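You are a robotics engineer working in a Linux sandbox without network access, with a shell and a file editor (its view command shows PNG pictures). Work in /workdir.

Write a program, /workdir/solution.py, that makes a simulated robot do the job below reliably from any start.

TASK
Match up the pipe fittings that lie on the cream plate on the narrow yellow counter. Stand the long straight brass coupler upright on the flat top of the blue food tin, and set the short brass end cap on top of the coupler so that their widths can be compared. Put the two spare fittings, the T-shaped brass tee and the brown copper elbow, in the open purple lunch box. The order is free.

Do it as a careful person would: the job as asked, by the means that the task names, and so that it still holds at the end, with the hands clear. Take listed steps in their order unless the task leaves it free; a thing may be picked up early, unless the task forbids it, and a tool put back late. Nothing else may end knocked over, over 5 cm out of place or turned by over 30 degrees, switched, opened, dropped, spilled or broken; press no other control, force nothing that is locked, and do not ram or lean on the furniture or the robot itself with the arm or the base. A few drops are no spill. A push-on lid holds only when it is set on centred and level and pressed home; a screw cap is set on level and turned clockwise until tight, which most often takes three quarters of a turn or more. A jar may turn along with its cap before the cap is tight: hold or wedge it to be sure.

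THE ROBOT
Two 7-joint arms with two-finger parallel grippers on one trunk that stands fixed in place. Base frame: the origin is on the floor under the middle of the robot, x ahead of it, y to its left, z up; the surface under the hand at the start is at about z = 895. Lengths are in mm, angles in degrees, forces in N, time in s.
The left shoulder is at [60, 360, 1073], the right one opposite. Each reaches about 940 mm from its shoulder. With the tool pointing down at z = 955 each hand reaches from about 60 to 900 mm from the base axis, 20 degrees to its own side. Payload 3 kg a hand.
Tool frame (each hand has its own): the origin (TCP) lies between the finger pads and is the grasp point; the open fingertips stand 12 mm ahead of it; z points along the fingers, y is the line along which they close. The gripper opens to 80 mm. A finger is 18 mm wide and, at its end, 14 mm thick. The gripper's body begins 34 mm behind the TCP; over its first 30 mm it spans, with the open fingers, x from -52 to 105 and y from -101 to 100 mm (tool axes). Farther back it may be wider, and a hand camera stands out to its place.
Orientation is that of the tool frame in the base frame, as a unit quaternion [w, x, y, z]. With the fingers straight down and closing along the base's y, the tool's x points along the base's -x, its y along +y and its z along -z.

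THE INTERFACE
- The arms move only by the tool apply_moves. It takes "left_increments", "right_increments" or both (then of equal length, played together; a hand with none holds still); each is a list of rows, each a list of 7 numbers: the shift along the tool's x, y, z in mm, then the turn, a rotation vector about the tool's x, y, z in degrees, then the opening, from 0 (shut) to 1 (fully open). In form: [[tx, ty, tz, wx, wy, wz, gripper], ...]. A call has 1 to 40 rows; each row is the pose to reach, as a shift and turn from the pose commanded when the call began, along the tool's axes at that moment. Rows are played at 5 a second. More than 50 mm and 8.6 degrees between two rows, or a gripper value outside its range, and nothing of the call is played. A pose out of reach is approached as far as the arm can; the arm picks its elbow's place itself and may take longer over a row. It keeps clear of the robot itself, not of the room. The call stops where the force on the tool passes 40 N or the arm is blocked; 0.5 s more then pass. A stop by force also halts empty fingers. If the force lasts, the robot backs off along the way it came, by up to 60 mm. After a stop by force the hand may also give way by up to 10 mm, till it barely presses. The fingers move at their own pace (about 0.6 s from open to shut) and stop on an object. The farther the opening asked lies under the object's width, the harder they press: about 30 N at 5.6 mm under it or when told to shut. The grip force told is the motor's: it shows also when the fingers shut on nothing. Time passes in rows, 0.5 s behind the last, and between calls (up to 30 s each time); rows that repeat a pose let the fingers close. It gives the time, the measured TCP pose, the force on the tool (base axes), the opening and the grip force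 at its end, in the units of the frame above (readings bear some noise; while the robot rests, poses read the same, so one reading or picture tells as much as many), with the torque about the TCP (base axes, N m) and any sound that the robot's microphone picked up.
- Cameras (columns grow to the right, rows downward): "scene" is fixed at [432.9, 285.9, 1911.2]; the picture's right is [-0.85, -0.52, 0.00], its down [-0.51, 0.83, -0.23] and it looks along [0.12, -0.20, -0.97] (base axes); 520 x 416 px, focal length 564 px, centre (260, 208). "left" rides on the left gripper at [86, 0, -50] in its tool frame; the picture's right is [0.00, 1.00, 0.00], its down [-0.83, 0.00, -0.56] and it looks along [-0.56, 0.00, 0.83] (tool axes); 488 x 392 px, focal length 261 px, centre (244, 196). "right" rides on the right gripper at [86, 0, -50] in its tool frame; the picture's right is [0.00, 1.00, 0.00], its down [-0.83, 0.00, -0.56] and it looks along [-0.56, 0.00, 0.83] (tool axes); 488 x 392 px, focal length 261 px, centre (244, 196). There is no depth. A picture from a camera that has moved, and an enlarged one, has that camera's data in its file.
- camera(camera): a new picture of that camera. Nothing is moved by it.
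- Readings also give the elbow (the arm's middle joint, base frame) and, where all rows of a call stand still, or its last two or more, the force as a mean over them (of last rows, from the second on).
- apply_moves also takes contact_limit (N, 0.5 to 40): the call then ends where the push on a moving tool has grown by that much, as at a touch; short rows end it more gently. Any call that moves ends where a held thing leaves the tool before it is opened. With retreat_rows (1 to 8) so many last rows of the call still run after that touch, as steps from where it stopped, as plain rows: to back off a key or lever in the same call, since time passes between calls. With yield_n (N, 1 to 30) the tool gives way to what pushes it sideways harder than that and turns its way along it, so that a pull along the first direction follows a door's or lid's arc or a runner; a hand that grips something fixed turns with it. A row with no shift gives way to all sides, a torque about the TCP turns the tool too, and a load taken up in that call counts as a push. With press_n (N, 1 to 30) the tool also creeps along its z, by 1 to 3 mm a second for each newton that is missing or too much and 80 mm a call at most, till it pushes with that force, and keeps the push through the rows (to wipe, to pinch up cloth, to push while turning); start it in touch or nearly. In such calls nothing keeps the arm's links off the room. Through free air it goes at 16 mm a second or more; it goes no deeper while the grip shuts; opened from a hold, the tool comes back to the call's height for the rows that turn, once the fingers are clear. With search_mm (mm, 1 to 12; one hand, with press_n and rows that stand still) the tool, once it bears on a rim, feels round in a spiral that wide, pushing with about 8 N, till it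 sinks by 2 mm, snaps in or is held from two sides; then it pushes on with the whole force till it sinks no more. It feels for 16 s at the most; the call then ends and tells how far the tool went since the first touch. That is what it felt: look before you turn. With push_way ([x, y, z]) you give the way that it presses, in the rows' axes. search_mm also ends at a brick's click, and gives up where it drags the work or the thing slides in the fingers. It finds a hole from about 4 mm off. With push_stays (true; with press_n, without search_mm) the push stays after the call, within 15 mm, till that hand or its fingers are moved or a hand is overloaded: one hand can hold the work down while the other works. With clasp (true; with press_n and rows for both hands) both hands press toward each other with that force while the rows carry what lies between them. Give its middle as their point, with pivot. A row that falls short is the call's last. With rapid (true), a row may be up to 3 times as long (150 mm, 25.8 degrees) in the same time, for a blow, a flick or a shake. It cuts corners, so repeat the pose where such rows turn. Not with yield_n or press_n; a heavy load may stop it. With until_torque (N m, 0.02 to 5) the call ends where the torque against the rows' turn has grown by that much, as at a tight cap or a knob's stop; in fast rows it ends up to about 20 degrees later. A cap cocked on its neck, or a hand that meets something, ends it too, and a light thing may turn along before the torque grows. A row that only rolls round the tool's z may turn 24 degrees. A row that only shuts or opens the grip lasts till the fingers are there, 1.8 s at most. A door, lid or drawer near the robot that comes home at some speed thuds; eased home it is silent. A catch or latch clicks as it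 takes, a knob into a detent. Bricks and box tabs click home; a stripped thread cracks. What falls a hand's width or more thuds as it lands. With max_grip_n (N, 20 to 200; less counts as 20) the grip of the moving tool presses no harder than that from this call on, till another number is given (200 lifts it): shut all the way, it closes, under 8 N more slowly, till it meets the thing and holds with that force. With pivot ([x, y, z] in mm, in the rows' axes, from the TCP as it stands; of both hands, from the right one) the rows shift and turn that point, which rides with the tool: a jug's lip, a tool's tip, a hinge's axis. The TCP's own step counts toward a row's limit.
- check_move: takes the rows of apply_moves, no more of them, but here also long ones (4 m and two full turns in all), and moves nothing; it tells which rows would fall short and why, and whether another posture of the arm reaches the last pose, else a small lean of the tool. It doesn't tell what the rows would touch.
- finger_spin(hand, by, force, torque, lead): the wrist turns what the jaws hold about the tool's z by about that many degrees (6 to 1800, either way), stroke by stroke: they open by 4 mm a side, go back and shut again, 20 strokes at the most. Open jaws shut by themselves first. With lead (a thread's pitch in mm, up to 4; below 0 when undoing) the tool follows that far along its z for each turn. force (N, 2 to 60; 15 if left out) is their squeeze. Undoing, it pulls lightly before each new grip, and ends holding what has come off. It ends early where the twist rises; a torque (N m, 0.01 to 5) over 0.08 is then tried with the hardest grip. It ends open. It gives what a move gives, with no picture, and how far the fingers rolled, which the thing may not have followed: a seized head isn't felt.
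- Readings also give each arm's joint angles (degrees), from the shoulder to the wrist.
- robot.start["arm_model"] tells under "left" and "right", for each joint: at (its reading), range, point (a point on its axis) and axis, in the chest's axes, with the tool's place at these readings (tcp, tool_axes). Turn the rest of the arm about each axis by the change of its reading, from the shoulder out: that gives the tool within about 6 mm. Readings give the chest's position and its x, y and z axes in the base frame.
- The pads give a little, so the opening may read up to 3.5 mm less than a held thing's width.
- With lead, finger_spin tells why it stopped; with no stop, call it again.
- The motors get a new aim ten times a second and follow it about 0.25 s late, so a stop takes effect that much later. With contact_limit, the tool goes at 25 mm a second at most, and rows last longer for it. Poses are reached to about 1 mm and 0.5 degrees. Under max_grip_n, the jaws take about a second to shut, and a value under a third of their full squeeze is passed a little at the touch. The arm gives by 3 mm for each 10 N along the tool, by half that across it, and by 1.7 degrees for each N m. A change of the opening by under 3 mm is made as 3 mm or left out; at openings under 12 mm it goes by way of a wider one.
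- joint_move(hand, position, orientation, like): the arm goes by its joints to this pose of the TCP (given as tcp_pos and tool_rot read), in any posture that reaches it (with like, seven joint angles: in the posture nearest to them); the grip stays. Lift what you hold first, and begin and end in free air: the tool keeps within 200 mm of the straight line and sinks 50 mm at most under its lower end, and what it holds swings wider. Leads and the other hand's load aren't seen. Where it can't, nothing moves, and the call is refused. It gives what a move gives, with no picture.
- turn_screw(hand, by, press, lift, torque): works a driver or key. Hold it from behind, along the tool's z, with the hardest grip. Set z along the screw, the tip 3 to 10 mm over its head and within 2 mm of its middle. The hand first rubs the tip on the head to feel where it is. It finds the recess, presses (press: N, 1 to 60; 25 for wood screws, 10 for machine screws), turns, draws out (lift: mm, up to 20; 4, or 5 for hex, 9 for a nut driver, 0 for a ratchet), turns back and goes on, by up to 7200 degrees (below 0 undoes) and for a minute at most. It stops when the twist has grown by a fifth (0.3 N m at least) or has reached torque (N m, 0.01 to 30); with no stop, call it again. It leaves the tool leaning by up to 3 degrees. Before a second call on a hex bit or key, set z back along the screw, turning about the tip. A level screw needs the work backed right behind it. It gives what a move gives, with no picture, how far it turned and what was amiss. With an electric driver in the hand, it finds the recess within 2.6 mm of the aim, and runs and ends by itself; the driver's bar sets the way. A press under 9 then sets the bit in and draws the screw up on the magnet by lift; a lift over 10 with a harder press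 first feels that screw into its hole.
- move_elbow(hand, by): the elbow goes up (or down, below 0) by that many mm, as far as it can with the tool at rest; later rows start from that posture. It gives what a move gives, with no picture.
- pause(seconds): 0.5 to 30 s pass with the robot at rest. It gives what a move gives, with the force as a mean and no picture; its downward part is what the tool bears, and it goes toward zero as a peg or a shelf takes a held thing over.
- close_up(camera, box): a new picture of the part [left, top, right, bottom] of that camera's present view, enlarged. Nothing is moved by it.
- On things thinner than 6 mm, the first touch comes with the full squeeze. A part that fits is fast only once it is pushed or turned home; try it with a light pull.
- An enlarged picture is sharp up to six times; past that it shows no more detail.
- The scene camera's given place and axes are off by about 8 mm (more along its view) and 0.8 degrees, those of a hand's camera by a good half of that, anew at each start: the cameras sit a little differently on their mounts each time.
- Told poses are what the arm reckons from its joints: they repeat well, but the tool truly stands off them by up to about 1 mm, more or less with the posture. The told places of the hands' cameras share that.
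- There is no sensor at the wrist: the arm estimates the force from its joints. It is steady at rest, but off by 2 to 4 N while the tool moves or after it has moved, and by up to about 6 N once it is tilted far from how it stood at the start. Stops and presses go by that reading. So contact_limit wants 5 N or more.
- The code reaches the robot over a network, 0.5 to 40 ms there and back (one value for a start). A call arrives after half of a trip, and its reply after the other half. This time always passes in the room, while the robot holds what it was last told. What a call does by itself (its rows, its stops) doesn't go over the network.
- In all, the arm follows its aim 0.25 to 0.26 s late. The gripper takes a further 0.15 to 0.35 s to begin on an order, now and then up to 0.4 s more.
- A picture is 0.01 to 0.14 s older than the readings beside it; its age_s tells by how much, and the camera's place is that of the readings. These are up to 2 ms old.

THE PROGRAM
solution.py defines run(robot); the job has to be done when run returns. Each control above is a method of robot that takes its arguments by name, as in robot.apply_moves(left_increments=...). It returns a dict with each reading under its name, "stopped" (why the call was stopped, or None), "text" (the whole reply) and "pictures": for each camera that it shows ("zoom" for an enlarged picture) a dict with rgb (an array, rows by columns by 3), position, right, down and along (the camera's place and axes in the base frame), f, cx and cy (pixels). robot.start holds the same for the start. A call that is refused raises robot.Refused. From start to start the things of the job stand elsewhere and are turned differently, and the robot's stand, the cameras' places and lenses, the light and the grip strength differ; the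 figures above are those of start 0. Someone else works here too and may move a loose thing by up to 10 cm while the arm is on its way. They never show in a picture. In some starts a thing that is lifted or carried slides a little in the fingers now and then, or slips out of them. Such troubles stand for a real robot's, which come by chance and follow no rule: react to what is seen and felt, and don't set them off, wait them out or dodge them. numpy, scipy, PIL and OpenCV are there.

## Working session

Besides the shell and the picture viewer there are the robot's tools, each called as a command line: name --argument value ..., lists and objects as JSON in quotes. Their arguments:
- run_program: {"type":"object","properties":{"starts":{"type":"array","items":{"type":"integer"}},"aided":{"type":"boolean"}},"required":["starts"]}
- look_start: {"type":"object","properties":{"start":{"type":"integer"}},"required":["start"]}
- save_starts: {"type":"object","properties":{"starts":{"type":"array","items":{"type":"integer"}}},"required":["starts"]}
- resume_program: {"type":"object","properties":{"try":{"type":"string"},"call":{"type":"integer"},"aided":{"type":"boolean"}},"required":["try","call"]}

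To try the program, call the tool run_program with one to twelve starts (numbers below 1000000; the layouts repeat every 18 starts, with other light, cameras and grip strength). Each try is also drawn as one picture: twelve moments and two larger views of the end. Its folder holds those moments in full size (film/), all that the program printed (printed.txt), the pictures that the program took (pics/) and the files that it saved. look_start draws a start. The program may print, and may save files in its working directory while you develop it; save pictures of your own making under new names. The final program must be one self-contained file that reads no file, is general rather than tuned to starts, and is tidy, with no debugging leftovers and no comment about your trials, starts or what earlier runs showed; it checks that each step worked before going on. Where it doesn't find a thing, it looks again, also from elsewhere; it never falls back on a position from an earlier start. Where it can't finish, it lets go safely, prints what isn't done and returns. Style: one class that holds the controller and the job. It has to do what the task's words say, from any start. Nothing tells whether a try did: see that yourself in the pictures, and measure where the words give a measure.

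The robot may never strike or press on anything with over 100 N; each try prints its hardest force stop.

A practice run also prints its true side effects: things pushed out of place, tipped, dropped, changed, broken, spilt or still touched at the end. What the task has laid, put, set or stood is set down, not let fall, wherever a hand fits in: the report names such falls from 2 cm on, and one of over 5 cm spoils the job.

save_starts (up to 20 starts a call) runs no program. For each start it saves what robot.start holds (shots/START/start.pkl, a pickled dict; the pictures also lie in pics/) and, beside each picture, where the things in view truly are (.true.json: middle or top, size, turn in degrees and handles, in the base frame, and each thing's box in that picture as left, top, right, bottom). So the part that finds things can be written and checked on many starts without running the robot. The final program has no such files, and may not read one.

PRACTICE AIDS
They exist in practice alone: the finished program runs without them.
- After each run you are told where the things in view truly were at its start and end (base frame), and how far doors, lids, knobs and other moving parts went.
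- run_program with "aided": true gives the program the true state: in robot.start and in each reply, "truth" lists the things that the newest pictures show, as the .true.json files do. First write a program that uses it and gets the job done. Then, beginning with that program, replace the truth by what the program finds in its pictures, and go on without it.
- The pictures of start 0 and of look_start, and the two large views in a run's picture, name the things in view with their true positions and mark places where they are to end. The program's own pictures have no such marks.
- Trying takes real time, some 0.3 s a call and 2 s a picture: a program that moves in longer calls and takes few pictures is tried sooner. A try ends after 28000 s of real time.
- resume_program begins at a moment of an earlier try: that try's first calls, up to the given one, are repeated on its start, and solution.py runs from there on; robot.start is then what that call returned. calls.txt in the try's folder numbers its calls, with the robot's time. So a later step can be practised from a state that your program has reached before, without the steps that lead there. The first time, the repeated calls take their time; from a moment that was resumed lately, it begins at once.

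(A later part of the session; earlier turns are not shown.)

```bash
cd /workdir && sed -n 480,960p job.py
```

```text
        return Record(places=place[None], costs=np.zeros(1), ups=[(rot[2], 0)], rot=rot, hover=6)

    @staticmethod
    def loosened(stopover):
        """A stopover with spare places round it, since a fitting never sits in the hand quite as planned."""
        aside = level_grid(np.arange(-6, 7, 3), np.arange(-6, 7, 3), 0).reshape(-1, 3)
        return altered(stopover, places=stopover.places + aside, costs=0.4 * np.linalg.norm(aside, axis=1))

    def choose_way(self, hand, piece):
        """The hand to use and, if the fitting is taken much better after being moved there, a stopover; or None."""
        self.use(hand)
        goal = self.goal(piece)
        direct = self.plan_grasp(hand, piece, goal)
        if direct and piece.shifted:
            return hand, None
        limit = direct.cost - 3 if direct else np.inf
        ways = []
        for place in self.free_places(piece):
            for angle in (0,) if direct else (0, 30, -30, 60, -60, 90, -90):
                rot = turn(Z, angle) @ self.settled(piece, piece.rot)
                moved = altered(piece, pos=place + self.rest_height(piece, rot) * Z, rot=rot)
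                onward = self.plan_grasp(hand, moved, goal, limit=limit, ask=False)
                if onward:
                    cost = onward.cost + 0.02 * (np.linalg.norm(moved.pos - piece.pos) + abs(angle))
                    ways.append((cost, self.stopover(place, rot)))
        ways = [stopover for cost, stopover in sorted(ways, key=lambda way: way[0]) if not direct or cost < limit + 1]
        for mover in (hand,) if direct else (hand, self.other(hand)):
            for stopover in ways:
                self.use(mover)
                if self.plan_grasp(mover, piece, stopover):
                    return mover, stopover
        return direct and (hand, None)

    def free_places(self, piece):
        """A few places on the plate's floor or the counter with much level room round them, the nearer first."""
        height = self.relief(without=piece).near
        x, y = np.meshgrid(MAP_X, MAP_Y, indexing="ij")
        level = (height < COUNTER_TOP + 0.5) | (abs(height - PLATE_PROFILE[1][0]) < 0.5)
        level &= (x > self.back - COUNTER_DEPTH) & (x < self.back) & (y < self.ends[1]) & (-y < self.ends[-1])
        room = np.minimum(cv2.distanceTransform(level.astype(np.uint8), cv2.DIST_L2, 5) + 2, 60)
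        size = np.linalg.norm(np.vstack(piece.parts), axis=1).max()
        merit = np.where(room > size, room - 0.25 * np.hypot(x - piece.pos[0], y - piece.pos[1]), -np.inf)
        places = []
        while len(places) < 5 and np.isfinite(merit.max()):
            cell = np.unravel_index(merit.argmax(), merit.shape)
            places.append(np.array([x[cell], y[cell], height[cell]], float))
            merit[np.hypot(x - x[cell], y - y[cell]) < 14 * len(places)] = -np.inf
        return places

    def plan_grasp(self, hand, piece, goal, limit=np.inf, ask=True):
        """The cheapest grasp after which the fitting can also be set down at the goal, or None.

        With `ask`, the robot has to confirm that it reaches both poses.
        """
        around = self.relief(without=piece)
        grasps = self.grasp_options(hand, piece, self.relief(without=piece, adding=piece))
        for _ in range(12):
            best, best_cost = None, limit
            for grasp in grasps:
                if grasp.cost >= best_cost:
                    break
                if grasp.releases is None:
                    grasp.releases = self.release_options(hand, grasp, goal, around)
                if grasp.releases and grasp.cost + grasp.releases[0].cost < best_cost:
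                    best, best_cost = grasp, grasp.cost + grasp.releases[0].cost
            if best is None:
                return None
            if ask and not self.in_reach(hand, best.pose):
                grasps = [grasp for grasp in grasps if not np.allclose(grasp.pose[3:], best.pose[3:])]
            elif ask and not self.in_reach(hand, best.pose, best.releases[0].pose):
                best.releases.pop(0)
            else:
                return Record(pose=best.pose, opening=best.width + FINGER_PLAY, cost=best_cost)
        return None

    def grasp_options(self, hand, piece, relief):
        """Poses at which the open fingers stand round a fitting, the deepest and easiest first."""
        options = []
        for way in piece.grips:
            point, axis = piece.rot @ way.point, piece.rot @ way.axis
            if abs(axis[2]) > 0.4 or point[2] < -4.5:
                continue
            bearing = np.degrees(np.arctan2(-axis[0], axis[1]))
            for yaw, tilt in itertools.product(self.yaws(hand, bearing, 180), GRASP_TILTS):
                pose = np.array([0, 0, 0, yaw, tilt], float)
                axes = tool_axes(pose)
                pose[:3] = piece.pos + point - 6 * axes[:, 2]
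                least = max(0, -self.headroom(relief, pose[:3], axes, way.width + FINGER_PLAY))
                if least > way.slack + 2:
                    continue
                balks = sum(np.linalg.norm(pose[:3] - old[:3]) < 20 and abs(yaw - old[3]) < 20 for old in piece.balked)
                for rise in np.arange(min(least, way.slack), way.slack + 0.1, 1.5):
                    grasp = raised(pose, rise)
                    cost = (rise + 4 * max(0, least - rise) + way.cost + 15 * abs(axis[2]) + 5 * balks
                            + self.strain(hand, grasp))
                    if np.isfinite(cost):
                        options.append(Record(pose=grasp, cost=cost, width=way.width, piece=piece, releases=None,
                                              pos=(piece.pos - grasp[:3]) @ axes, rot=axes.T @ piece.rot))
        return sorted(options, key=lambda option: option.cost)

    def release_options(self, hand, hold, goal, relief, former=None):
        """Poses at which a held fitting rests level on the goal with the hand clear of all else, the easiest first."""
        width, least_room = (self.reading[hand + "_opening"], -3) if hold is self.load else (hold.width, -0.5)
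        shape = np.vstack(hold.piece.parts) @ hold.rot.T
        options = []
        roomy = goal.rot is None and len(goal.places) > 1
        leans = (0, -7, 7, -14, 14) if roomy and hold is self.load else (0,)
        for (up, up_cost), lean in itertools.product(goal.ups, leans):
            up = hold.rot @ up
            tilt = np.degrees(np.arctan2(-up[0], -up[2])) + lean
            if abs(up[1]) > 0.4 or not -80 <= tilt <= 75:
                continue
            yaws = self.yaws(hand, 0, 15)
            if goal.rot is not None:
                needed = goal.rot @ (tool_axes([0, 0, 0, 0, tilt]) @ hold.rot).T
                yaws = self.yaws(hand, np.degrees(np.arctan2(needed[1, 0], needed[0, 0])), 360)
            for yaw in yaws:
                axes = tool_axes([0, 0, 0, yaw, tilt])
                points = shape @ axes.T
                centres = goal.places - points[:, 2].min() * Z
                origins = centres - axes @ hold.pos
                clear = self.headroom(relief, origins[:, None], axes, width + FINGER_PLAY) > least_room
                if len(goal.places) > 1:
                    clear &= self.gap(relief.wide if roomy else relief.near, centres[:, None] + points) > -2
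                found = []
                for k in np.flatnonzero(clear):
                    pose = np.r_[origins[k], yaw, tilt]
                    cost = up_cost + 0.3 * abs(lean) + goal.costs[k] + self.strain(hand, pose, former)
                    if np.isfinite(cost):
                        found.append(Record(pose=pose, place=goal.places[k], cost=cost))
                options += sorted(found, key=lambda option: option.cost)[:1]
        return sorted(options, key=lambda option: option.cost)

    @staticmethod
    def yaws(hand, yaw, period):
        """The yaws in the hand's range that differ from this one by whole periods."""
        low, high = YAW_RANGE[hand]
        return np.arange(low + (yaw - low) % period, high, period)

    def strain(self, hand, pose, former=None):
        """How awkward a pose is; endless if it is out of reach or too near the doors."""
        reach = self.reach(hand, pose)
        body = pose[:3] + BODY @ tool_axes(pose).T
        door_gap = self.back + DOOR_GAP - body[:, 0].max()
        if reach > FULL_REACH or door_gap < 8:
            return np.inf
        beyond = max(0, body[:, 1].max() - self.ends[1], -body[:, 1].min() - self.ends[-1])
        change = 0 if former is None else min(np.linalg.norm(pose - former.pose), 15)
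        return (0.015 * abs(pose[3]) + 0.03 * abs(pose[4] - 6) + 0.1 * max(0, reach - EASY_REACH)
                + 0.1 * max(0, 25 - door_gap) + 0.3 * beyond + 0.15 * change)

    @staticmethod
    def reach(hand, pose):
        along = tool_axes(pose)[:, 2]
        arm = pose[:3] - WRIST_LENGTH * along - SHOULDER * [1, SIDES[hand], 1]
        return np.hypot(arm @ along, np.linalg.norm(np.cross(arm, along)) - WRIST_OFFSET)

    def in_reach(self, hand, *poses):
        """Ask the robot whether the arm gets to these poses one after the other."""
        path = []
        for start, end in zip([self.pose(hand), *poses], poses):
            path += [self.within_bounds(hand, pose) for pose in self.subdivide([start, end], 200, 40)[:-1]] + [end]
        reply = self.robot.check_move(**{hand + "_increments": self.rows(hand, path)})
        return "fall short" not in reply["text"]

    # ------------------------------------------------------------------------------------------ the height map

    def ground(self, x, y, spare=0):
        """The height of the counter, the rail, the plate and the box, whose wall is taken `spare` thicker inside."""
        height = np.where(x + 0 * y > self.back + 6, RAIL_TOP, COUNTER_TOP)
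        if self.plate.pos is not None:
            radius = np.hypot(x - self.plate.pos[0], y - self.plate.pos[1])
            height = np.where(radius < PLATE_RADIUS + 2, np.interp(radius, *PLATE_PROFILE), height)
        if self.box.pos is not None:
            margin = self.box_margin(x, y)
            wall = np.interp(margin - spare, [3, (BOX_HALF - BOX_FLOOR_HALF)[0]], [BOX_RIM, BOX_FLOOR])
            height = np.where(margin > -2, wall, height)
        return height

    def box_margin(self, x, y):
        """How far a point lies inside the box's rim."""
        cos, sin = np.cos(np.radians(self.box.yaw)), np.sin(np.radians(self.box.yaw))
        x, y = x - self.box.pos[0], y - self.box.pos[1]
        across, along = abs(cos * x + sin * y) - BOX_HALF[0] + 20, abs(cos * y - sin * x) - BOX_HALF[1] + 20
        return 20 - np.hypot(np.maximum(across, 0), np.maximum(along, 0)) - np.minimum(np.maximum(across, along), 0)

    def known_pieces(self, without=None):
        left_out = without and without.name
        return [piece for piece in self.pieces if piece.pos is not None and piece.name != left_out]

    def relief(self, without=None, adding=None):
        """Height maps of all that stands on the counter, widened a little for the fingers and more for the rest."""
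        height = self.ground(MAP_X[:, None], MAP_Y[None], spare=2 if self.load else 5).astype(np.float32)
        pieces = self.known_pieces(without) + ([adding] if adding else [])
        solids = [part for piece in pieces for part in self.solids(piece)]
        if self.tin.pos is not None:
            solids.append(self.bulk(self.tin))
        for points in solids:
            under = fill([points[:, 1::-1] - [MAP_Y[0] - 0.5, MAP_X[0] - 0.5]], height.shape)
            height[under] = np.maximum(height[under], points[:, 2].max())
        return Record(near=cv2.dilate(height, disc(2)), wide=cv2.dilate(height, disc(7)))

    @staticmethod
    def gap(height, points):
        """How far the lowest of the points is above a height map."""
        rows = np.clip(np.round(points[..., 0] - MAP_X[0]).astype(int), 0, len(MAP_X) - 1)
        columns = np.clip(np.round(points[..., 1] - MAP_Y[0]).astype(int), 0, len(MAP_Y) - 1)
        return (points[..., 2] - height[rows, columns]).min(-1)

    def headroom(self, relief, origin, axes, opening):
        """How far the hand could sink from here and keep its safety margins."""
        fingers = np.vstack(self.fingers(opening))
        return np.minimum(self.gap(relief.near, origin + fingers @ axes.T) - 1,
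                          self.gap(relief.wide, origin + BODY @ axes.T) - 4)

    @staticmethod
    def fingers(opening):
        return [(part + opening / 2 * Y) * [1, side, 1] for side in (-1, 1) for part in (PAD, SHANK)]

    @staticmethod
    def solids(piece):
        return [piece.pos + part @ piece.rot.T for part in piece.parts]

    def extent(self, piece):
        """The heights of a fitting's foot and top."""
        heights = np.vstack(self.solids(piece))[:, 2]
        return heights.min(), heights.max()

    @staticmethod
    def settled(piece, rot):
        """The nearest orientation in which a fitting rests on one of its faces."""
        up = max((rot @ face for face in piece.faces), key=lambda way: way[2])
        return align(up, Z) @ rot

    @staticmethod
    def rest_height(piece, rot):
        return -(np.vstack(piece.parts) @ rot[2]).min()

    def resting(self, piece, pos, rot):
        """The nearest pose in which a fitting rests on something."""
        rot = self.settled(piece, rot)
        levels = [float(self.ground(*pos[:2]))]
        if self.tin.pos is not None and np.linalg.norm((pos - self.tin.pos)[:2]) < TIN_RADIUS:
            levels.append(TIN_TOP)
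        coupler = self.things["coupler"]
        if piece is not coupler and coupler.pos is not None and np.linalg.norm((pos - coupler.pos)[:2]) < 15:
            levels.append(self.extent(coupler)[1])
        heights = np.array(levels) + self.rest_height(piece, rot)
        return np.append(pos[:2], heights[abs(heights - pos[2]).argmin()]), rot

    # ------------------------------------------------------------------------------------------ moving

    @staticmethod
    def other(hand):
        return "left" if hand == "right" else "right"

    def hand_for(self, point, hand):
        """This hand, unless the point lies too far on the other one's side."""
        return hand if SIDES[hand] * point[1] > -130 else self.other(hand)

    def frame(self, hand):
        w, *xyz = self.reading[hand + "_tool_rot"]
        return np.array(self.reading[hand + "_tcp_pos"]), Rotation.from_quat([*xyz, w]).as_matrix()

    def pose(self, hand):
        origin, axes = self.frame(hand)
        lowest = np.mean(YAW_RANGE[hand]) - 180
        yaw = lowest + (np.degrees(np.arctan2(-axes[0, 1], axes[1, 1])) - lowest) % 360
        return np.r_[origin, yaw, np.degrees(np.arctan2(-axes[2, 0], -axes[2, 2]))]

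    def is_at(self, hand, pose):
        offset = self.pose(hand) - pose
        return np.linalg.norm(offset[:2]) < 4 and abs(offset[2]) < 5 and abs(offset[3:]).max() < 7

    @staticmethod
    def subdivide(poses, step, angle):
        path = []
        for start, end in zip(poses, poses[1:]):
            count = max(1, np.linalg.norm((end - start)[:3]) / step, np.linalg.norm((end - start)[3:]) / angle)
            path += list(np.linspace(start, end, int(np.ceil(count)) + 1)[1:])
        return path

    def rows(self, hand, path):
        origin, axes = self.frame(hand)
        return [np.r_[(pose[:3] - origin) @ axes, rotation_vector(axes.T @ tool_axes(pose)),
                      self.opening[hand] / FULL_OPENING].tolist() for pose in path]

    def play(self, hand, rows, **options):
        """Play rows, keep the load's pose up to date and notice if it is lost; tell whether all rows ran."""
        self.reading = self.robot.apply_moves(**{hand + "_increments": rows}, **options)
        if self.load:
            self.follow_load()
            if self.reading[self.load.hand + "_opening"] < 10 or "left the" in (self.reading["stopped"] or ""):
                self.load = None
                self.handlings += 1
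                self.set_opening(hand, FULL_OPENING / 2)
                self.robot.pause(seconds=1.5)
                raise RuntimeError("it slipped out of the fingers")
        return not self.reading["stopped"]

    def follow_load(self):
        origin, axes = self.frame(self.load.hand)
        self.load.piece.pos, self.load.piece.rot = origin + axes @ self.load.pos, axes @ self.load.rot

    def set_opening(self, hand, opening):
        self.opening[hand] = opening
        self.play(hand, [[0, 0, 0, 0, 0, 0, opening / FULL_OPENING]])

    def move(self, hand, *poses, step=40, **options):
        """Go through the poses in straight lines; tell whether the hand got to the end."""
        path = self.subdivide([self.pose(hand), *poses], step, 7)
        for first in range(0, len(path), 24):
            part = path[first:first + 24]
            if not self.play(hand, self.rows(hand, part), **options) or np.linalg.norm(self.pose(hand) - part[-1]) > 12:
                return False
        return True

    def carry(self, hand, *poses, step=35):
        """A move on which nothing should be met."""
        if not self.move(hand, *poses, step=step):
            self.handlings += 1
            raise RuntimeError(f"the arm did not get there: {self.reading['stopped'] or 'out of reach'}")

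    def withdraw(self, hand):
        self.move(hand, raised(self.pose(hand), 35), step=15)

    def within_bounds(self, hand, pose):
        """The pose, drawn back as far as the doors and the arm's reach demand."""
        front = (pose[:3] + BODY @ tool_axes(pose).T)[:, 0].max()
        pose = pose - [max(0, front - (self.back + DOOR_GAP - 15)), 0, 0, 0, 0]
        while self.reach(hand, pose) > FULL_REACH - 10 and pose[0] > MAP_X[0]:
            pose = pose - [3, 0, 0, 0, 0]
        return pose

    def clear_height(self, hand, path, gap):
        """For each pose, the lowest z at which the hand and its load keep that gap to all under them."""
        load = self.load if self.load and self.load.hand == hand else None
        relief = self.relief(without=load and load.piece)
        openings = {self.reading[hand + "_opening"], max(self.opening[hand], self.reading[hand + "_opening"])}
        heights = []
        for pose in path:
            axes = tool_axes(pose)
            room = min(self.headroom(relief, pose[:3], axes, opening) for opening in openings)
            if load:
                shape = load.pos + np.vstack(load.piece.parts) @ load.rot.T
                room = min(room, self.gap(relief.wide, pose[:3] + shape @ axes.T))
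            heights.append(pose[2] - room + gap)
        return np.array(heights)

    def travel(self, hand, pose, gap=20, opening=None):
        """Go straight to a pose if the way is clear, else up, across and down."""
        start = self.pose(hand)
        line = [start, *self.subdivide([start, pose], 8, 4)]
        if opening is not None:
            self.opening[hand] = opening
        needed = self.clear_height(hand, line, gap)
        heights = np.array(line)[:, 2]
        shortfall = needed - heights
        if np.linalg.norm((pose - start)[:2]) < 12 and shortfall.max() <= max(0, shortfall[0], shortfall[-1]) + 1:
            self.carry(hand, pose)
            return
        if shortfall.max() > 0:
            heights[:] = max(needed.max(), min(start[2], pose[2]))
            heights = np.maximum(heights, np.array(line)[:, 2])
        way = [self.within_bounds(hand, np.r_[step[:2], z, step[3:]]) for step, z in zip(line, heights)]
        if way[0][2] > start[2] + 2:
            self.carry(hand, way[0])
        self.carry(hand, *way[4:-1:4], way[-1])
        if np.linalg.norm(self.pose(hand) - pose) > 2:
            self.carry(hand, pose, step=25)

    @staticmethod
    def parking(hand):
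        return np.array([480, 310 * SIDES[hand], 1200, 0, 15], float)

    def park(self, hand):
        start = self.pose(hand)
        if start[2] < 1085:
            self.travel(hand, self.within_bounds(hand, raised(start, 1090 - start[2])))
        if not self.is_at(hand, self.parking(hand)):
            self.travel(hand, self.parking(hand), gap=30)

    def use(self, hand):
        self.park(self.other(hand))

    # ------------------------------------------------------------------------------------------ looking

    def read_camera(self, hand):
        """A hand's camera in the tool frame."""
        picture = self.robot.start["pictures"][hand]
        origin, axes = self.frame(hand)
        return Record(origin=(picture["position"] - origin) @ axes, size=np.array(picture["rgb"].shape[1::-1]),
                      axes=axes.T @ np.c_[picture["right"], picture["down"], picture["along"]],
                      focal=picture["f"], centre=np.array([picture["cx"], picture["cy"]]),
                      error=np.zeros(4), gains=np.ones(3, np.float32))

    @staticmethod
    def corrected(camera, error):
        """A camera's data put right by a shift along its axes and a roll."""
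        return altered(camera, origin=camera.origin + camera.axes @ error[:3], axes=camera.axes @ turn(Z, error[3]))

    def balance(self, hand, pictures):
        """Find the gains that take the colour cast out of a camera's pictures."""
        colours = np.reshape(pictures, (-1, 3))
        colours = colours[colours.min(1) >= np.percentile(colours.min(1), 20)] + 1
        gains = ROOM_COLOUR / np.median(colours / colours[:, :1], axis=0)
        self.cameras[hand].gains[:] = gains / gains.mean()

    def calibrate(self, hand, pictures):
        """Find how a camera sits on its mount from the open fingers' pads, which alone are dark in all pictures."""
        camera = self.cameras[hand]
        bright = np.max(pictures, axis=(0, 3)).astype(np.float32)
        pads = (PAD_CENTRE + self.reading[hand + "_opening"] / 2 * Y) * np.array([[1, -1, 1], [1, 1, 1]])
        pixels = project(camera, pads)
        for _ in range(4):
            pixels, areas = zip(*(self.dark_patch(bright, pixel) for pixel in pixels))
        error = least_squares(lambda e: (project(self.corrected(camera, e), pads) - pixels).ravel(), np.zeros(4)).x
        areas = np.array(areas) * self.pixel_size(self.corrected(camera, error), pads[0]) ** 2
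        if abs(areas / PAD_AREA - 1).max() > 0.3 or abs(error[:3]).max() > 28 or abs(error[3]) > 2.5:
            return False
        camera.error = error
        return True

    @staticmethod
    def dark_patch(image, pixel):
        """The middle and the area of the largest dark patch round a pixel."""
        corner = np.maximum(pixel.astype(int) - [58, 62], 0)
        part = cv2.resize(image[corner[1]:corner[1] + 124, corner[0]:corner[0] + 116], None, fx=3, fy=3)
        low, high = np.percentile(part, [6, 60])
        dark = morph(part < low + 0.42 * (high - low), cv2.MORPH_CLOSE, 2).astype(np.uint8)
        found = blobs(cv2.morphologyEx(dark, cv2.MORPH_OPEN, disc(10)), 1000)
        if not found:
            return pixel, 0
        moments = cv2.moments(found[0])
        return corner + (np.array([moments["m10"], moments["m01"]]) / moments["m00"] + 0.5) / 3, moments["m00"] / 9

    @staticmethod
    def pixel_size(view, point):
        return max((point - view.origin) @ view.axes[:, 2], 10) / view.focal

    def look(self, hand, points=None, radius=0):
        """A picture from a hand's camera; with points, enlarged to show them and that much round them."""
        camera = self.cameras[hand]
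        origin, axes = self.frame(hand)
        if points is None:
            picture = self.robot.camera(camera=hand)["pictures"][hand]
        else:
            true, local = self.corrected(camera, camera.error), (np.array(points) - origin) @ axes
            margins = np.array([[radius / self.pixel_size(true, point)] for point in local])
            low = np.clip((project(true, local) - margins).min(0), 0, camera.size - 60)
            high = np.clip((project(true, local) + margins).max(0), low + 60, camera.size)
            picture = self.robot.close_up(camera=hand, box=np.r_[low, high].astype(int).tolist())["pictures"]["zoom"]
        view = self.corrected(Record(
            origin=np.array(picture["position"]), axes=np.c_[picture["right"], picture["down"], picture["along"]],
            focal=picture["f"], centre=np.array([picture["cx"], picture["cy"]]),
            rgb=cv2.GaussianBlur(picture["rgb"] * camera.gains, (0, 0), 0.8)), camera.error)
        solids = [origin + part @ axes.T for part in self.fingers(self.reading[hand + "_opening"])]
        joints = [np.vstack([pad[pad[:, 2] > pad[:, 2].mean()], shank]) for pad, shank in (solids[:2], solids[2:])]
        view.fingers = widened(self.silhouette(view, solids + joints), 2)
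        return view

    @staticmethod
    def silhouette(view, solids):
        return fill([project(view, points) for points in solids], view.rgb.shape)

    @staticmethod
    def shown(view, points):
        """The share of the points that falls inside the picture."""
        pixels = project(view, points)
        return ((pixels > 0) & (pixels < view.rgb.shape[1::-1])).all(-1).mean()

    def observe(self, hand, points, radius, holders=True):
        """Bring all that this hand sees up to date, the fittings from a close-up of the points; give what was seen."""
        seen = self.find_holders(self.look(hand)) if holders else []
        view = self.look(hand, points, radius)
        self.mark_metal(view)
        if self.load and self.find_load(view):
            seen.append(self.load.piece)
        return seen + self.find_pieces(view)

    def locate(self, thing, hand="right"):
```

```bash
cd /workdir && sed -n 960,1400p job.py
```

```text
    def locate(self, thing, hand="right"):
        """Find a thing, and give the hand that sees it."""
        looker = self.search(thing, hand)
        if looker is None:
            raise RuntimeError(f"the {thing.name} is not to be found")
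        return looker

    def search(self, thing, hand):
        """Look for a thing where it was last, then round there, then all along the counter."""
        thing.seen = -1
        for point, radius, yaw in self.search_order(thing):
            looker = self.hand_for(point, hand)
            if self.load and looker != self.load.hand:
                continue
            self.use(looker)
            back, up = (25, 80) if radius < 70 else (60, 185)
            pose = np.r_[point + turn(Z, yaw) @ [-back, 0, up], yaw, 12]
            pose[1] = np.clip(pose[1], 110 - self.ends[-1], self.ends[1] - 110)
            pose = self.within_bounds(looker, pose)
            pose[2] = max(pose[2], self.clear_height(looker, [pose], 25)[0])
            self.travel(looker, self.within_bounds(looker, pose), gap=25 if self.load else 20)
            if thing in self.observe(looker, [point] + ([self.load.piece.pos] if self.load else []), radius):
                return looker
        thing.pos = None
        return None

    def search_order(self, thing):
        """Points to look at, how much to take in round them, and the hand's yaw for it."""
        middle = self.back - COUNTER_DEPTH / 2 if np.isfinite(self.back) else 650
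        last = thing.pos
        if last is not None:
            if thing is self.plate or (thing in self.pieces and self.lies_on(thing, self.plate)):
                yield self.plate.pos + 5 * Z, 100, 0
            if thing in self.pieces:
                yield self.resting(thing, last, thing.rot)[0], 45, 0
            elif thing is not self.plate:
                yield last + 15 * Z, 45, 0
            for yaw in (0, 35, -35):
                yield np.array([middle, last[1], COUNTER_TOP + 10]), 110, yaw
        for holder in (self.plate, self.box, self.tin):
            if holder.pos is not None and holder is not thing and thing in self.pieces:
                yield np.append(holder.pos[:2], COUNTER_TOP + 10), 110, 0
        for y in sorted(range(-420, 421, 120), key=lambda y: abs(y - (0 if last is None else last[1]))):
            if -self.ends[-1] < y < self.ends[1]:
                yield np.array([middle, y, COUNTER_TOP + 10]), 120, 0

    # ------------------------------------------------------------------------------------------ counter and holders

    @staticmethod
    def counter_grid(view):
        """Points on the counter's level round a camera, and which of them are yellow and how bright."""
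        grid = level_grid(np.arange(500.0, 900), view.origin[1] + np.arange(-300.0, 300, 2), COUNTER_TOP)
        red, green, blue = np.moveaxis(sample(view, view.rgb, grid), -1, 0)
        return grid, (green > 0.72 * red) & (green < 1.04 * red) & (blue < 0.8 * green), red

    def find_back(self, view):
        """Find the dark line at the back of the counter, where its long stretches of plain yellow end."""
        grid, yellow, brightness = self.counter_grid(view)
        plain = yellow & (brightness > 0.7 * cv2.morphologyEx(brightness, cv2.MORPH_CLOSE, np.ones((31, 1))))
        stretches = cv2.morphologyEx(plain.astype(np.uint8), cv2.MORPH_OPEN, np.ones((171, 1)), borderValue=0)
        ends = stretches[:-1] > stretches[1:]
        if ends.any(0).sum() > 15:
            self.back = np.median(grid[ends.argmax(0), 0, 0][ends.any(0)])

    def find_end(self, view, side):
        """Find how far the counter is free on this side: up to where things stand that are not the job's."""
        grid, yellow, _ = self.counter_grid(view)
        holders = [holder for holder in self.holders if holder.pos is not None]
        known = view.fingers | widened(self.silhouette(view, [self.bulk(holder) for holder in holders]), 8)
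        foreign = ~yellow & (sample(view, known.astype(np.float32), grid) < 0.5)
        inside = abs(grid[:, 0, 0] - (self.back - COUNTER_DEPTH / 2)) < COUNTER_DEPTH / 2 - 20
        if inside.any():
            blocked = morph(foreign[inside].mean(0)[None] > 0.15, cv2.MORPH_OPEN, 3)[0]
            outward = side * grid[0, :, 1]
            outermost = max(side * pos[1] for pos in [view.origin] + [holder.pos for holder in holders])
            self.ends[side] = min(outward[blocked & (outward > outermost)], default=outward.max())

    def bulk(self, holder):
        """Points whose convex hull is a holder's outline."""
        if holder is self.box:
            return np.vstack(self.box_solids(holder.pos, holder.yaw))
        radius, top = (TIN_RADIUS, TIN_TOP) if holder is self.tin else (PLATE_RADIUS, PLATE_RIM)
        return prism(24, radius, COUNTER_TOP, top) + holder.pos * [1, 1, 0]

    def lies_on(self, piece, holder):
        if piece.pos is None or holder.pos is None or (self.load and self.load.piece is piece):
            return False
        return signed_distance([self.bulk(holder)[:, :2]], piece.pos[None, :2])[0] < 0

    def displace(self, holder, shift, without=None):
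        """Shift a holder on the map, and with it the fittings on it."""
        for piece in self.pieces:
            if piece is not without and self.lies_on(piece, holder):
                piece.pos = piece.pos + shift
                if np.linalg.norm(shift) > 8:
                    piece.seen = -1
        holder.pos = holder.pos + shift

    def find_holders(self, view):
        """Update the plate, the tin and the box from a whole picture; give those that it shows."""
        hidden = view.fingers
        if self.load:
            hidden = hidden | self.silhouette(view, self.solids(self.load.piece))
        seen = []
        for holder, finder in zip(self.holders, (self.find_plate, self.find_tin, self.find_box)):
            pos = finder(view, hidden)
            if pos is None or pos[0] > self.back or (holder.pos is not None and np.linalg.norm(pos - holder.pos) > 160):
                continue
            near = np.linalg.norm((pos - view.origin)[:2]) < 200
            whole = holder is not self.plate or holder.pos is None or self.shown(view, self.bulk(holder)) > 0.9
            if holder.pos is not None and np.linalg.norm(pos - holder.pos) > (8 if near else 16):
                self.displace(holder, pos - holder.pos)
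            elif holder.pos is None or (near and whole):
                holder.pos = pos
            seen.append(holder)
        return seen

    def find_plate(self, view, hidden):
        """The plate, by the thin dark line on its rim."""
        red = view.rgb[..., 0]
        lines = 1 - red / (cv2.morphologyEx(red, cv2.MORPH_CLOSE, np.ones((9, 9))) + 5)
        lines = cv2.GaussianBlur(np.clip(lines - 0.1, 0, 0.4) / 0.4 * ~hidden, (0, 0), 1)
        grid = level_grid(np.arange(440.0, 900, 2), np.arange(-450.0, 450, 2), PLATE_RIM)
        size = int(PLATE_RADIUS / 2) + 3
        template = cv2.circle(np.zeros((2 * size + 1,) * 2, np.float32), (size, size), round(PLATE_RADIUS / 2), 1, 2)
        votes = cv2.filter2D(sample(view, lines, grid), -1, template, borderType=cv2.BORDER_CONSTANT)
        centre = grid[np.unravel_index(votes.argmax(), votes.shape)]
        ways, offsets = prism(120, 1, 0, 0)[:120], np.arange(-8, 8.1, 0.5)
        strength = sample(view, lines, centre + (PLATE_RADIUS + offsets[:, None, None]) * ways)
        found = strength.max(0) > 0.25
        if found.mean() < 0.5:
            return None
        peaks = offsets[strength.argmax(0)][found]

        def errors(change):
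            return peaks - ways[found, :2] @ change[:2] - change[2]

        change = least_squares(lambda change: np.r_[soften(errors(change)), change[2]], np.zeros(3)).x
        if (abs(errors(change)) < 2).sum() < 0.45 * len(ways):
            return None
        return np.append(centre[:2] + change[:2], PLATE_PROFILE[1][0])

    def find_tin(self, view, hidden):
        """The tin, by the two blue bands of its label."""
        red, green, blue = np.moveaxis(view.rgb, -1, 0)
        mask = morph((blue > 1.15 * green) & (blue > 1.4 * red) & (green > red) & (blue > 25), cv2.MORPH_OPEN, 1)
        sections = [(prism(24, TIN_RADIUS, low, high), is_blue) for low, high, is_blue in TIN_BANDS]

        def bands(xy):
            drawn = np.zeros_like(mask)
            for points, is_blue in sections:
                drawn[self.silhouette(view, [points + [*xy, 0]])] = is_blue
            return drawn & ~hidden

        def misfit(xy):
            drawn = bands(xy)
            return 0.5 * (drawn & ~mask).sum() + (mask & ~drawn).sum()

        fronts = [cast(view, blob.mean(0), z)[:2] - view.origin[:2] for blob in blobs(mask, 60)[:3] for z in (920, 980)]
        starts = [view.origin[:2] + front * (1 + 0.75 * TIN_RADIUS / np.linalg.norm(front)) for front in fronts]
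        if not starts:
            return None
        starts += [] if self.tin.pos is None else [self.tin.pos[:2]]
        best = min((descend(misfit, start, 8) for start in sorted(starts, key=misfit)[:3]), key=lambda fit: fit.fun).x
        drawn, whole = bands(best), prism(24, TIN_RADIUS, COUNTER_TOP, TIN_TOP) + [*best, 0]
        stray = mask & ~drawn & widened(self.silhouette(view, [whole]), 10)
        if (drawn & mask).sum() < max(200, 0.35 * drawn.sum(), 2.5 * stray.sum()) or self.shown(view, whole) < 0.8:
            return None
        return np.append(best, TIN_TOP)

    @staticmethod
    def box_solids(pos, yaw):
        """The outlines of the box's rim and foot."""
        return [ring @ turn(Z, yaw).T + [pos[0], pos[1], 0] for ring in
                (rounded_rectangle(BOX_HALF, 20, BOX_RIM), rounded_rectangle(BOX_FLOOR_HALF + 3, 15, COUNTER_TOP))]

    def find_box(self, view, hidden):
        """The box, by its purple opening; its outer wall mirrors the counter and may show in any colour."""
        red, green, blue = np.moveaxis(view.rgb, -1, 0)
        purple = (blue > 1.6 * green) & (red > 1.25 * green) & (blue > 0.9 * red) & (blue > 12)
        patches = blobs(morph(purple, cv2.MORPH_OPEN, 2), 400)
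        if not patches:
            return None
        mask = fill([np.vstack([p for p in patches if cv2.contourArea(p) > 0.05 * cv2.contourArea(patches[0])]) + 0.5],
                    purple.shape)

        def misfit(pose):
            rim, foot = self.box_solids(pose, pose[2])
            opening, whole = self.silhouette(view, [rim]), self.silhouette(view, [np.vstack([rim, foot])])
            return (opening & ~mask & ~hidden).sum() + (mask & ~whole).sum()

        starts = [np.append(cast(view, centroid(mask), BOX_RIM - 8)[:2], yaw) for yaw in range(-90, 90, 20)]
        starts += [] if self.box.pos is None else [np.append(self.box.pos[:2], self.box.yaw)]
        best = min((descend(misfit, start, 8) for start in sorted(starts, key=misfit)[:3]), key=lambda fit: fit.fun)
        if best.fun > 0.1 * mask.sum() or self.shown(view, self.box_solids(best.x, best.x[2])[0]) < 0.45:
            return None
        self.box.yaw = best.x[2]
        return np.append(best.x[:2], BOX_FLOOR)

    # ------------------------------------------------------------------------------------------ the fittings

    @staticmethod
    def mark_metal(view):
        """Add to a view how warm each pixel's colour is, and which pixels are surely or maybe brass or copper."""
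        red, green, blue = np.moveaxis(view.rgb, -1, 0)
        view.warmth = (red - blue) / (red + blue + 50)
        sure = (blue < 0.24 * red) & (green < 0.83 * red) & (view.warmth > 0.35)
        view.metal = filled(blobs(morph(morph(sure, cv2.MORPH_OPEN, 2), cv2.MORPH_CLOSE, 2), 120), sure.shape)
        copper = morph(morph(view.metal & (green < 0.57 * red), cv2.MORPH_OPEN, 2), cv2.MORPH_CLOSE, 4)
        view.copper = filled(blobs(copper, 300), sure.shape)
        brassy, coppery = (blue < 0.45 * red) & (green < 0.8 * red), (blue < 0.8 * red) & (green < 0.5 * red)
        view.metallic = view.metal | brassy | coppery

    def hidden_parts(self, view, guess, others):
        """The pixels at which a fitting's edge need not show."""
        hidden = others | (view.fingers & ~widened(view.metal, 4))
        if guess.piece.mark is not None:
            discs = self.silhouette(view, [guess.pos + sign * guess.piece.mark @ guess.rot.T for sign in (1, -1)])
            hidden |= widened(discs, 2) & ~widened(view.metal, 1)
        if self.box.pos is not None and self.box_margin(*guess.pos[:2]) > 0 and guess.pos[2] < BOX_RIM:
            hidden |= ~self.silhouette(view, self.box_solids(self.box.pos, self.box.yaw)[:1])
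        sight = np.linspace(view.origin, guess.pos, 20)[:, :2]
        for holder in self.holders:
            if holder.pos is not None and not self.lies_on(guess, holder):
                bulk = self.bulk(holder)
                behind = (sight[-1] - holder.pos[:2]) @ (sight[-1] - sight[0]) > 0
                if behind and guess.pos[2] < bulk[:, 2].max() and signed_distance([bulk[:, :2]], sight).min() < 20:
                    hidden |= widened(self.silhouette(view, [bulk]), 5)
        hidden[:5] = hidden[-5:] = hidden[:, :5] = hidden[:, -5:] = True
        return hidden

    def trace(self, view, guess, others, reach):
        """Search that far across a guess's silhouette for steps from metal to background.

        Gives the steps' pixels and the number of places searched, and notes in the guess what share of its edge shows.
        """
        guess.drawn = self.silhouette(view, self.solids(guess))
        guess.hidden = self.hidden_parts(view, guess, others)
        rim = np.vstack([np.zeros((0, 2), int), *blobs(guess.drawn, 50)])[::3]
        plain = rim[~guess.hidden[rim[:, 1], rim[:, 0]]]
        guess.plain = len(plain) / max(len(rim), 1)
        if len(plain) == 0:
            return plain, 0
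        soft = cv2.GaussianBlur(guess.drawn.astype(np.float32), (0, 0), 2)
        inward = np.dstack([cv2.Sobel(soft, -1, 1, 0), cv2.Sobel(soft, -1, 0, 1)])[plain[:, 1], plain[:, 0]]
        inward /= np.linalg.norm(inward, axis=1, keepdims=True) + 1e-9
        span = max(3, reach / self.pixel_size(view, guess.pos))
        offsets = np.arange(-span - 2, span + 2, 0.5)
        probes = (plain[:, None] - offsets[:, None] * inward[:, None]).astype(np.float32)
        warmth = cv2.remap(view.warmth, probes, None, cv2.INTER_LINEAR, borderMode=cv2.BORDER_REPLICATE)
        steps = warmth[:, :-6] - warmth[:, 6:]
        peaks = (steps[:, 1:-1] >= np.maximum(steps[:, :-2], steps[:, 2:])) & (steps[:, 1:-1] > 0.08)
        merit = peaks * np.sqrt(abs(steps[:, 1:-1])) * np.exp(-(offsets[4:-4] / span) ** 2)
        edges = probes[np.arange(len(plain)), merit.argmax(1) + 4] - EDGE_BLUR * inward + 0.5
        return edges[peaks.any(1)], len(plain)

    def fit(self, view, piece, pos, rot, others, axes, spread, floor=-np.inf):
        """The pose near this one that best suits the picture; `spread` tells how far it is likely to shift and turn."""
        size = self.pixel_size(view, pos)

        def posed(change):
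            return Record(piece=piece, parts=piece.parts,
                          pos=pos + axes @ change[:3], rot=turn(axes @ change[3:], 1) @ rot)

        def gaps(change, points):
            return size * signed_distance([project(view, part) for part in self.solids(posed(change))], points)

        def residuals(change, points, tolerance):
            sunk = max(0, floor - (pos + axes @ change[:3])[2])
            return np.r_[np.sqrt(30 / len(points)) * soften(gaps(change, points) / tolerance),
                         1.5 * soften(change / spread), 2 * sunk]

        change = np.zeros(6)
        for reach in (6, 4, 2):
            points, _ = self.trace(view, posed(change), others, reach)
            if len(points) >= 12:
                change = least_squares(residuals, change, args=(points, reach / 4), x_scale=[1, 1, 1, 4, 4, 4],
                                       ftol=1e-3, max_nfev=20).x
        guess = posed(change)
        points, searched = self.trace(view, guess, others, 1.5)
        guess.misfit = np.inf
        if guess.plain > 0.3 and self.has_colour(view, guess, others):
            suited = np.clip(1.1 + size - abs(gaps(change, points)), 0, 1).sum() / searched
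            guess.misfit = 1 - suited + (guess.drawn & ~guess.hidden & ~view.metallic).sum() / guess.drawn.sum()
        return guess

    def has_colour(self, view, guess, others):
        """Whether a guess lies in the picture and on enough metal of its fitting's kind."""
        own = guess.drawn & view.metal & ~others
        if self.shown(view, np.vstack(self.solids(guess))) < 0.7 or own.sum() < max(100, 0.2 * guess.drawn.sum()):
            return False
        red, green = view.rgb[own][:, :2].T
        lit = red >= np.median(red)
        return (np.median(green[lit] / red[lit]) < 0.6) == guess.piece.copper

    def covered(self, view, pieces):
        """The pixels that these fittings take up, with a small margin."""
        mask = np.zeros(view.metal.shape, bool)
        for piece in pieces:
            if self.shown(view, np.vstack(self.solids(piece))) > 0:
                drawn = self.silhouette(view, self.solids(piece))
                mask |= widened(drawn, 1.5 / self.pixel_size(view, piece.pos))
        return mask

    def find_pieces(self, view):
        """Update the fittings that rest in this view, first where they were and then anywhere; give those seen."""
        held = [self.load.piece] if self.load else []
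        resting = [piece for piece in self.pieces if piece not in held]
        guesses, sought = [], []
        for piece in resting:
            expected = piece.pos is not None and self.shown(view, np.vstack(self.solids(piece))) > 0.6
            if expected:
                others = self.covered(view, self.known_pieces(without=piece))
                guess = self.fit_resting(view, piece, piece.pos, piece.rot, others)
                if guess.plain < 0.7 and np.linalg.norm(guess.pos - piece.pos) < 6:
                    guess.pos, guess.rot = piece.pos, piece.rot
                guesses.append(guess)
            if expected or piece.seen < 0:
                sought.append(piece)
        seen, taken = [], np.zeros_like(view.metal)
        for rounds, limit in enumerate((0.22, 0.5, 0.5)):
            others, count = self.covered(view, seen + held), len(seen)
            for piece in sought if rounds else []:
                if piece not in seen:
                    for patch in self.patches(view, piece, others):
                        guesses += self.recognise(view, piece, patch, others)
            for guess in sorted(guesses, key=lambda guess: guess.misfit):
                if guess.misfit < limit and guess.piece not in seen and taken[guess.drawn].mean() < 0.7:
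                    self.accept(view, guess)
                    seen.append(guess.piece)
                    taken |= guess.drawn
            if rounds and len(seen) == count:
                break
        return seen

    @staticmethod
    def patches(view, piece, others):
        """Patches of metal wholly in the picture that may be this fitting: of its colour, or else partly of it."""
        coloured = view.metal & (view.copper == piece.copper)
        found = []
        for mask in (coloured, view.metal):
            for outline in blobs(morph(mask & ~others, cv2.MORPH_OPEN, 3), 300)[:4]:
                patch = filled([outline], mask.shape)
                inside = outline.min() > 1 and (outline.max(0) < np.array(mask.shape[::-1]) - 2).all()
                if inside and coloured[patch].mean() > 0.4 and not any(old[patch].mean() > 0.85 for old in found):
                    found.append(patch)
        return found

    def fit_resting(self, view, piece, pos, rot, others):
        """Fit a fitting as resting level and, if that does not suit the picture, also as leaning."""
        pos, rot = self.resting(piece, pos, rot)
        guess = self.fit(view, piece, pos, rot, others, np.eye(3), np.array([20, 20, 1, 2, 2, 60]), floor=pos[2] - 1)
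        centre = float(self.ground(*pos[:2]))
        heights = self.ground(pos[0] + np.array([16, 0, -16, 0]), pos[1] + np.array([0, 16, 0, -16]))
        heights[abs(heights - centre) > 15] = centre
        if guess.misfit < (0.3 if np.ptp(heights) < 2 else 0.15) or pos[2] > centre + 30:
            return guess
        slope = align(Z, np.append(heights[2:] - heights[:2], 32))
        leaning = self.fit(view, piece, pos + max(0, heights.mean() - centre + 1) * Z, slope @ rot, others, np.eye(3),
                           np.array([20, 20, 4, 12, 12, 60]), floor=pos[2] - 2)
        leaning.misfit += 0.05
        return min(guess, leaning, key=lambda fit: fit.misfit)

    def recognise(self, view, piece, blob, others):
        """Fits of a fitting to a patch of metal, one for each way and height in which it could rest there."""
        pixel = centroid(blob)
        coupler = self.things["coupler"]
        levels = [COUNTER_TOP + 3, PLATE_RIM - 3, TIN_TOP]
        if self.is_done(coupler):
            levels.append(self.extent(coupler)[1])
        for up, level in itertools.product(piece.rests, levels):
            upright = align(up, Z)
            centre = cast(view, pixel, level + self.rest_height(piece, upright))
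            height = self.resting(piece, centre, upright)[0][2]
            if abs(height - centre[2]) > 11 or centre[0] > self.back + DOOR_GAP:
                continue
            starts = []
            for yaw in range(0, 360, 20):
                pose = Record(parts=piece.parts, pos=cast(view, pixel, height), rot=turn(Z, yaw) @ upright)
                drawn = self.silhouette(view, self.solids(pose))
                if drawn.any():
                    pose.pos = cast(view, 2 * pixel - centroid(drawn), height)
                    drawn = self.silhouette(view, self.solids(pose))
                    starts.append(((drawn & blob).sum() / (drawn | blob).sum(), pose))
            overlap, pose = max(starts, key=lambda start: start[0], default=(0, None))
            if overlap > 0.5:
                guess = self.fit_resting(view, piece, pose.pos, pose.rot, others)
                guess.misfit += 0.15 if piece.pos is None else 0.2
                if guess.plain > 0.5:
                    yield guess

    def accept(self, view, guess):
        """Take over a fitted pose, turned end for end if the dark disc tells so."""
        piece = guess.piece
        piece.pos, piece.rot, piece.seen = guess.pos, guess.rot, self.handlings
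        if piece.mark is not None:
            toward = view.origin - piece.pos
            facing = piece.rot[:, 2] @ toward / np.linalg.norm(toward)
            rings = piece.mark * np.array([[[0.6, 0.6, 1]], [[1.2, 1.2, 0.9]]])
            inner, outer = np.median(sample(view, view.rgb[..., 0] - view.rgb[..., 2],
                                            piece.pos + np.sign(facing) * rings @ piece.rot.T), axis=1)
            if abs(facing) > 0.35 and (inner < 0.6 * outer) != (facing > 0):
                piece.rot = piece.rot @ turn(X, 180)

    def possible_holds(self):
        """The load's poses in the tool frame at which the pads lie flat on a grip that suits the opening."""
        opening = self.reading[self.load.hand + "_opening"]
        holds = []
        for way in self.load.piece.grips:
            axis = self.load.rot @ way.axis
            if abs(axis[1]) > 0.8 and -2 < way.width - opening < 4:
                rot = align(axis, np.sign(axis[1]) * Y) @ self.load.rot
                if not any(np.allclose(rot, other, atol=0.02) for _, _, other in holds):
                    pos = self.load.pos * [1, 0, 1] - (rot @ way.point)[1] * Y
                    holds.append((abs(way.width - 0.5 - opening), pos, rot))
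        return [(pos, rot) for _, pos, rot in sorted(holds, key=lambda hold: hold[0])]

    def find_load(self, view):
        """Update how the load sits in the fingers, where it may have slid or turned; tell whether it was seen."""
        piece = self.load.piece
        origin, axes = self.frame(self.load.hand)
        others = self.covered(view, self.known_pieces(without=piece))
        others &= ~morph(self.silhouette(view, self.solids(piece)), cv2.MORPH_ERODE, 8)
        fits = [self.fit(view, piece, origin + axes @ pos - slide * Z, axes @ rot, others, axes,
                         np.array([2, 0.7, 5, 2, 6, 2]))
                for pos, rot in self.possible_holds() or [(self.load.pos, self.load.rot)] for slide in (0, 7)]
        best = min(fits, key=lambda guess: guess.misfit)
        if best.misfit >= 0.45:
            return False
        self.load.pos, self.load.rot = (best.pos - origin) @ axes, axes.T @ best.rot
        self.follow_load()
        return True

    def bite(self):
        """How far the fingertips reach down past the load's top."""
        origin, axes = self.frame(self.load.hand)
        return self.extent(self.load.piece)[1] - (origin + PAD @ axes.T)[:, 2].min()


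def run(robot):
    FittingsJob(robot).run()
```

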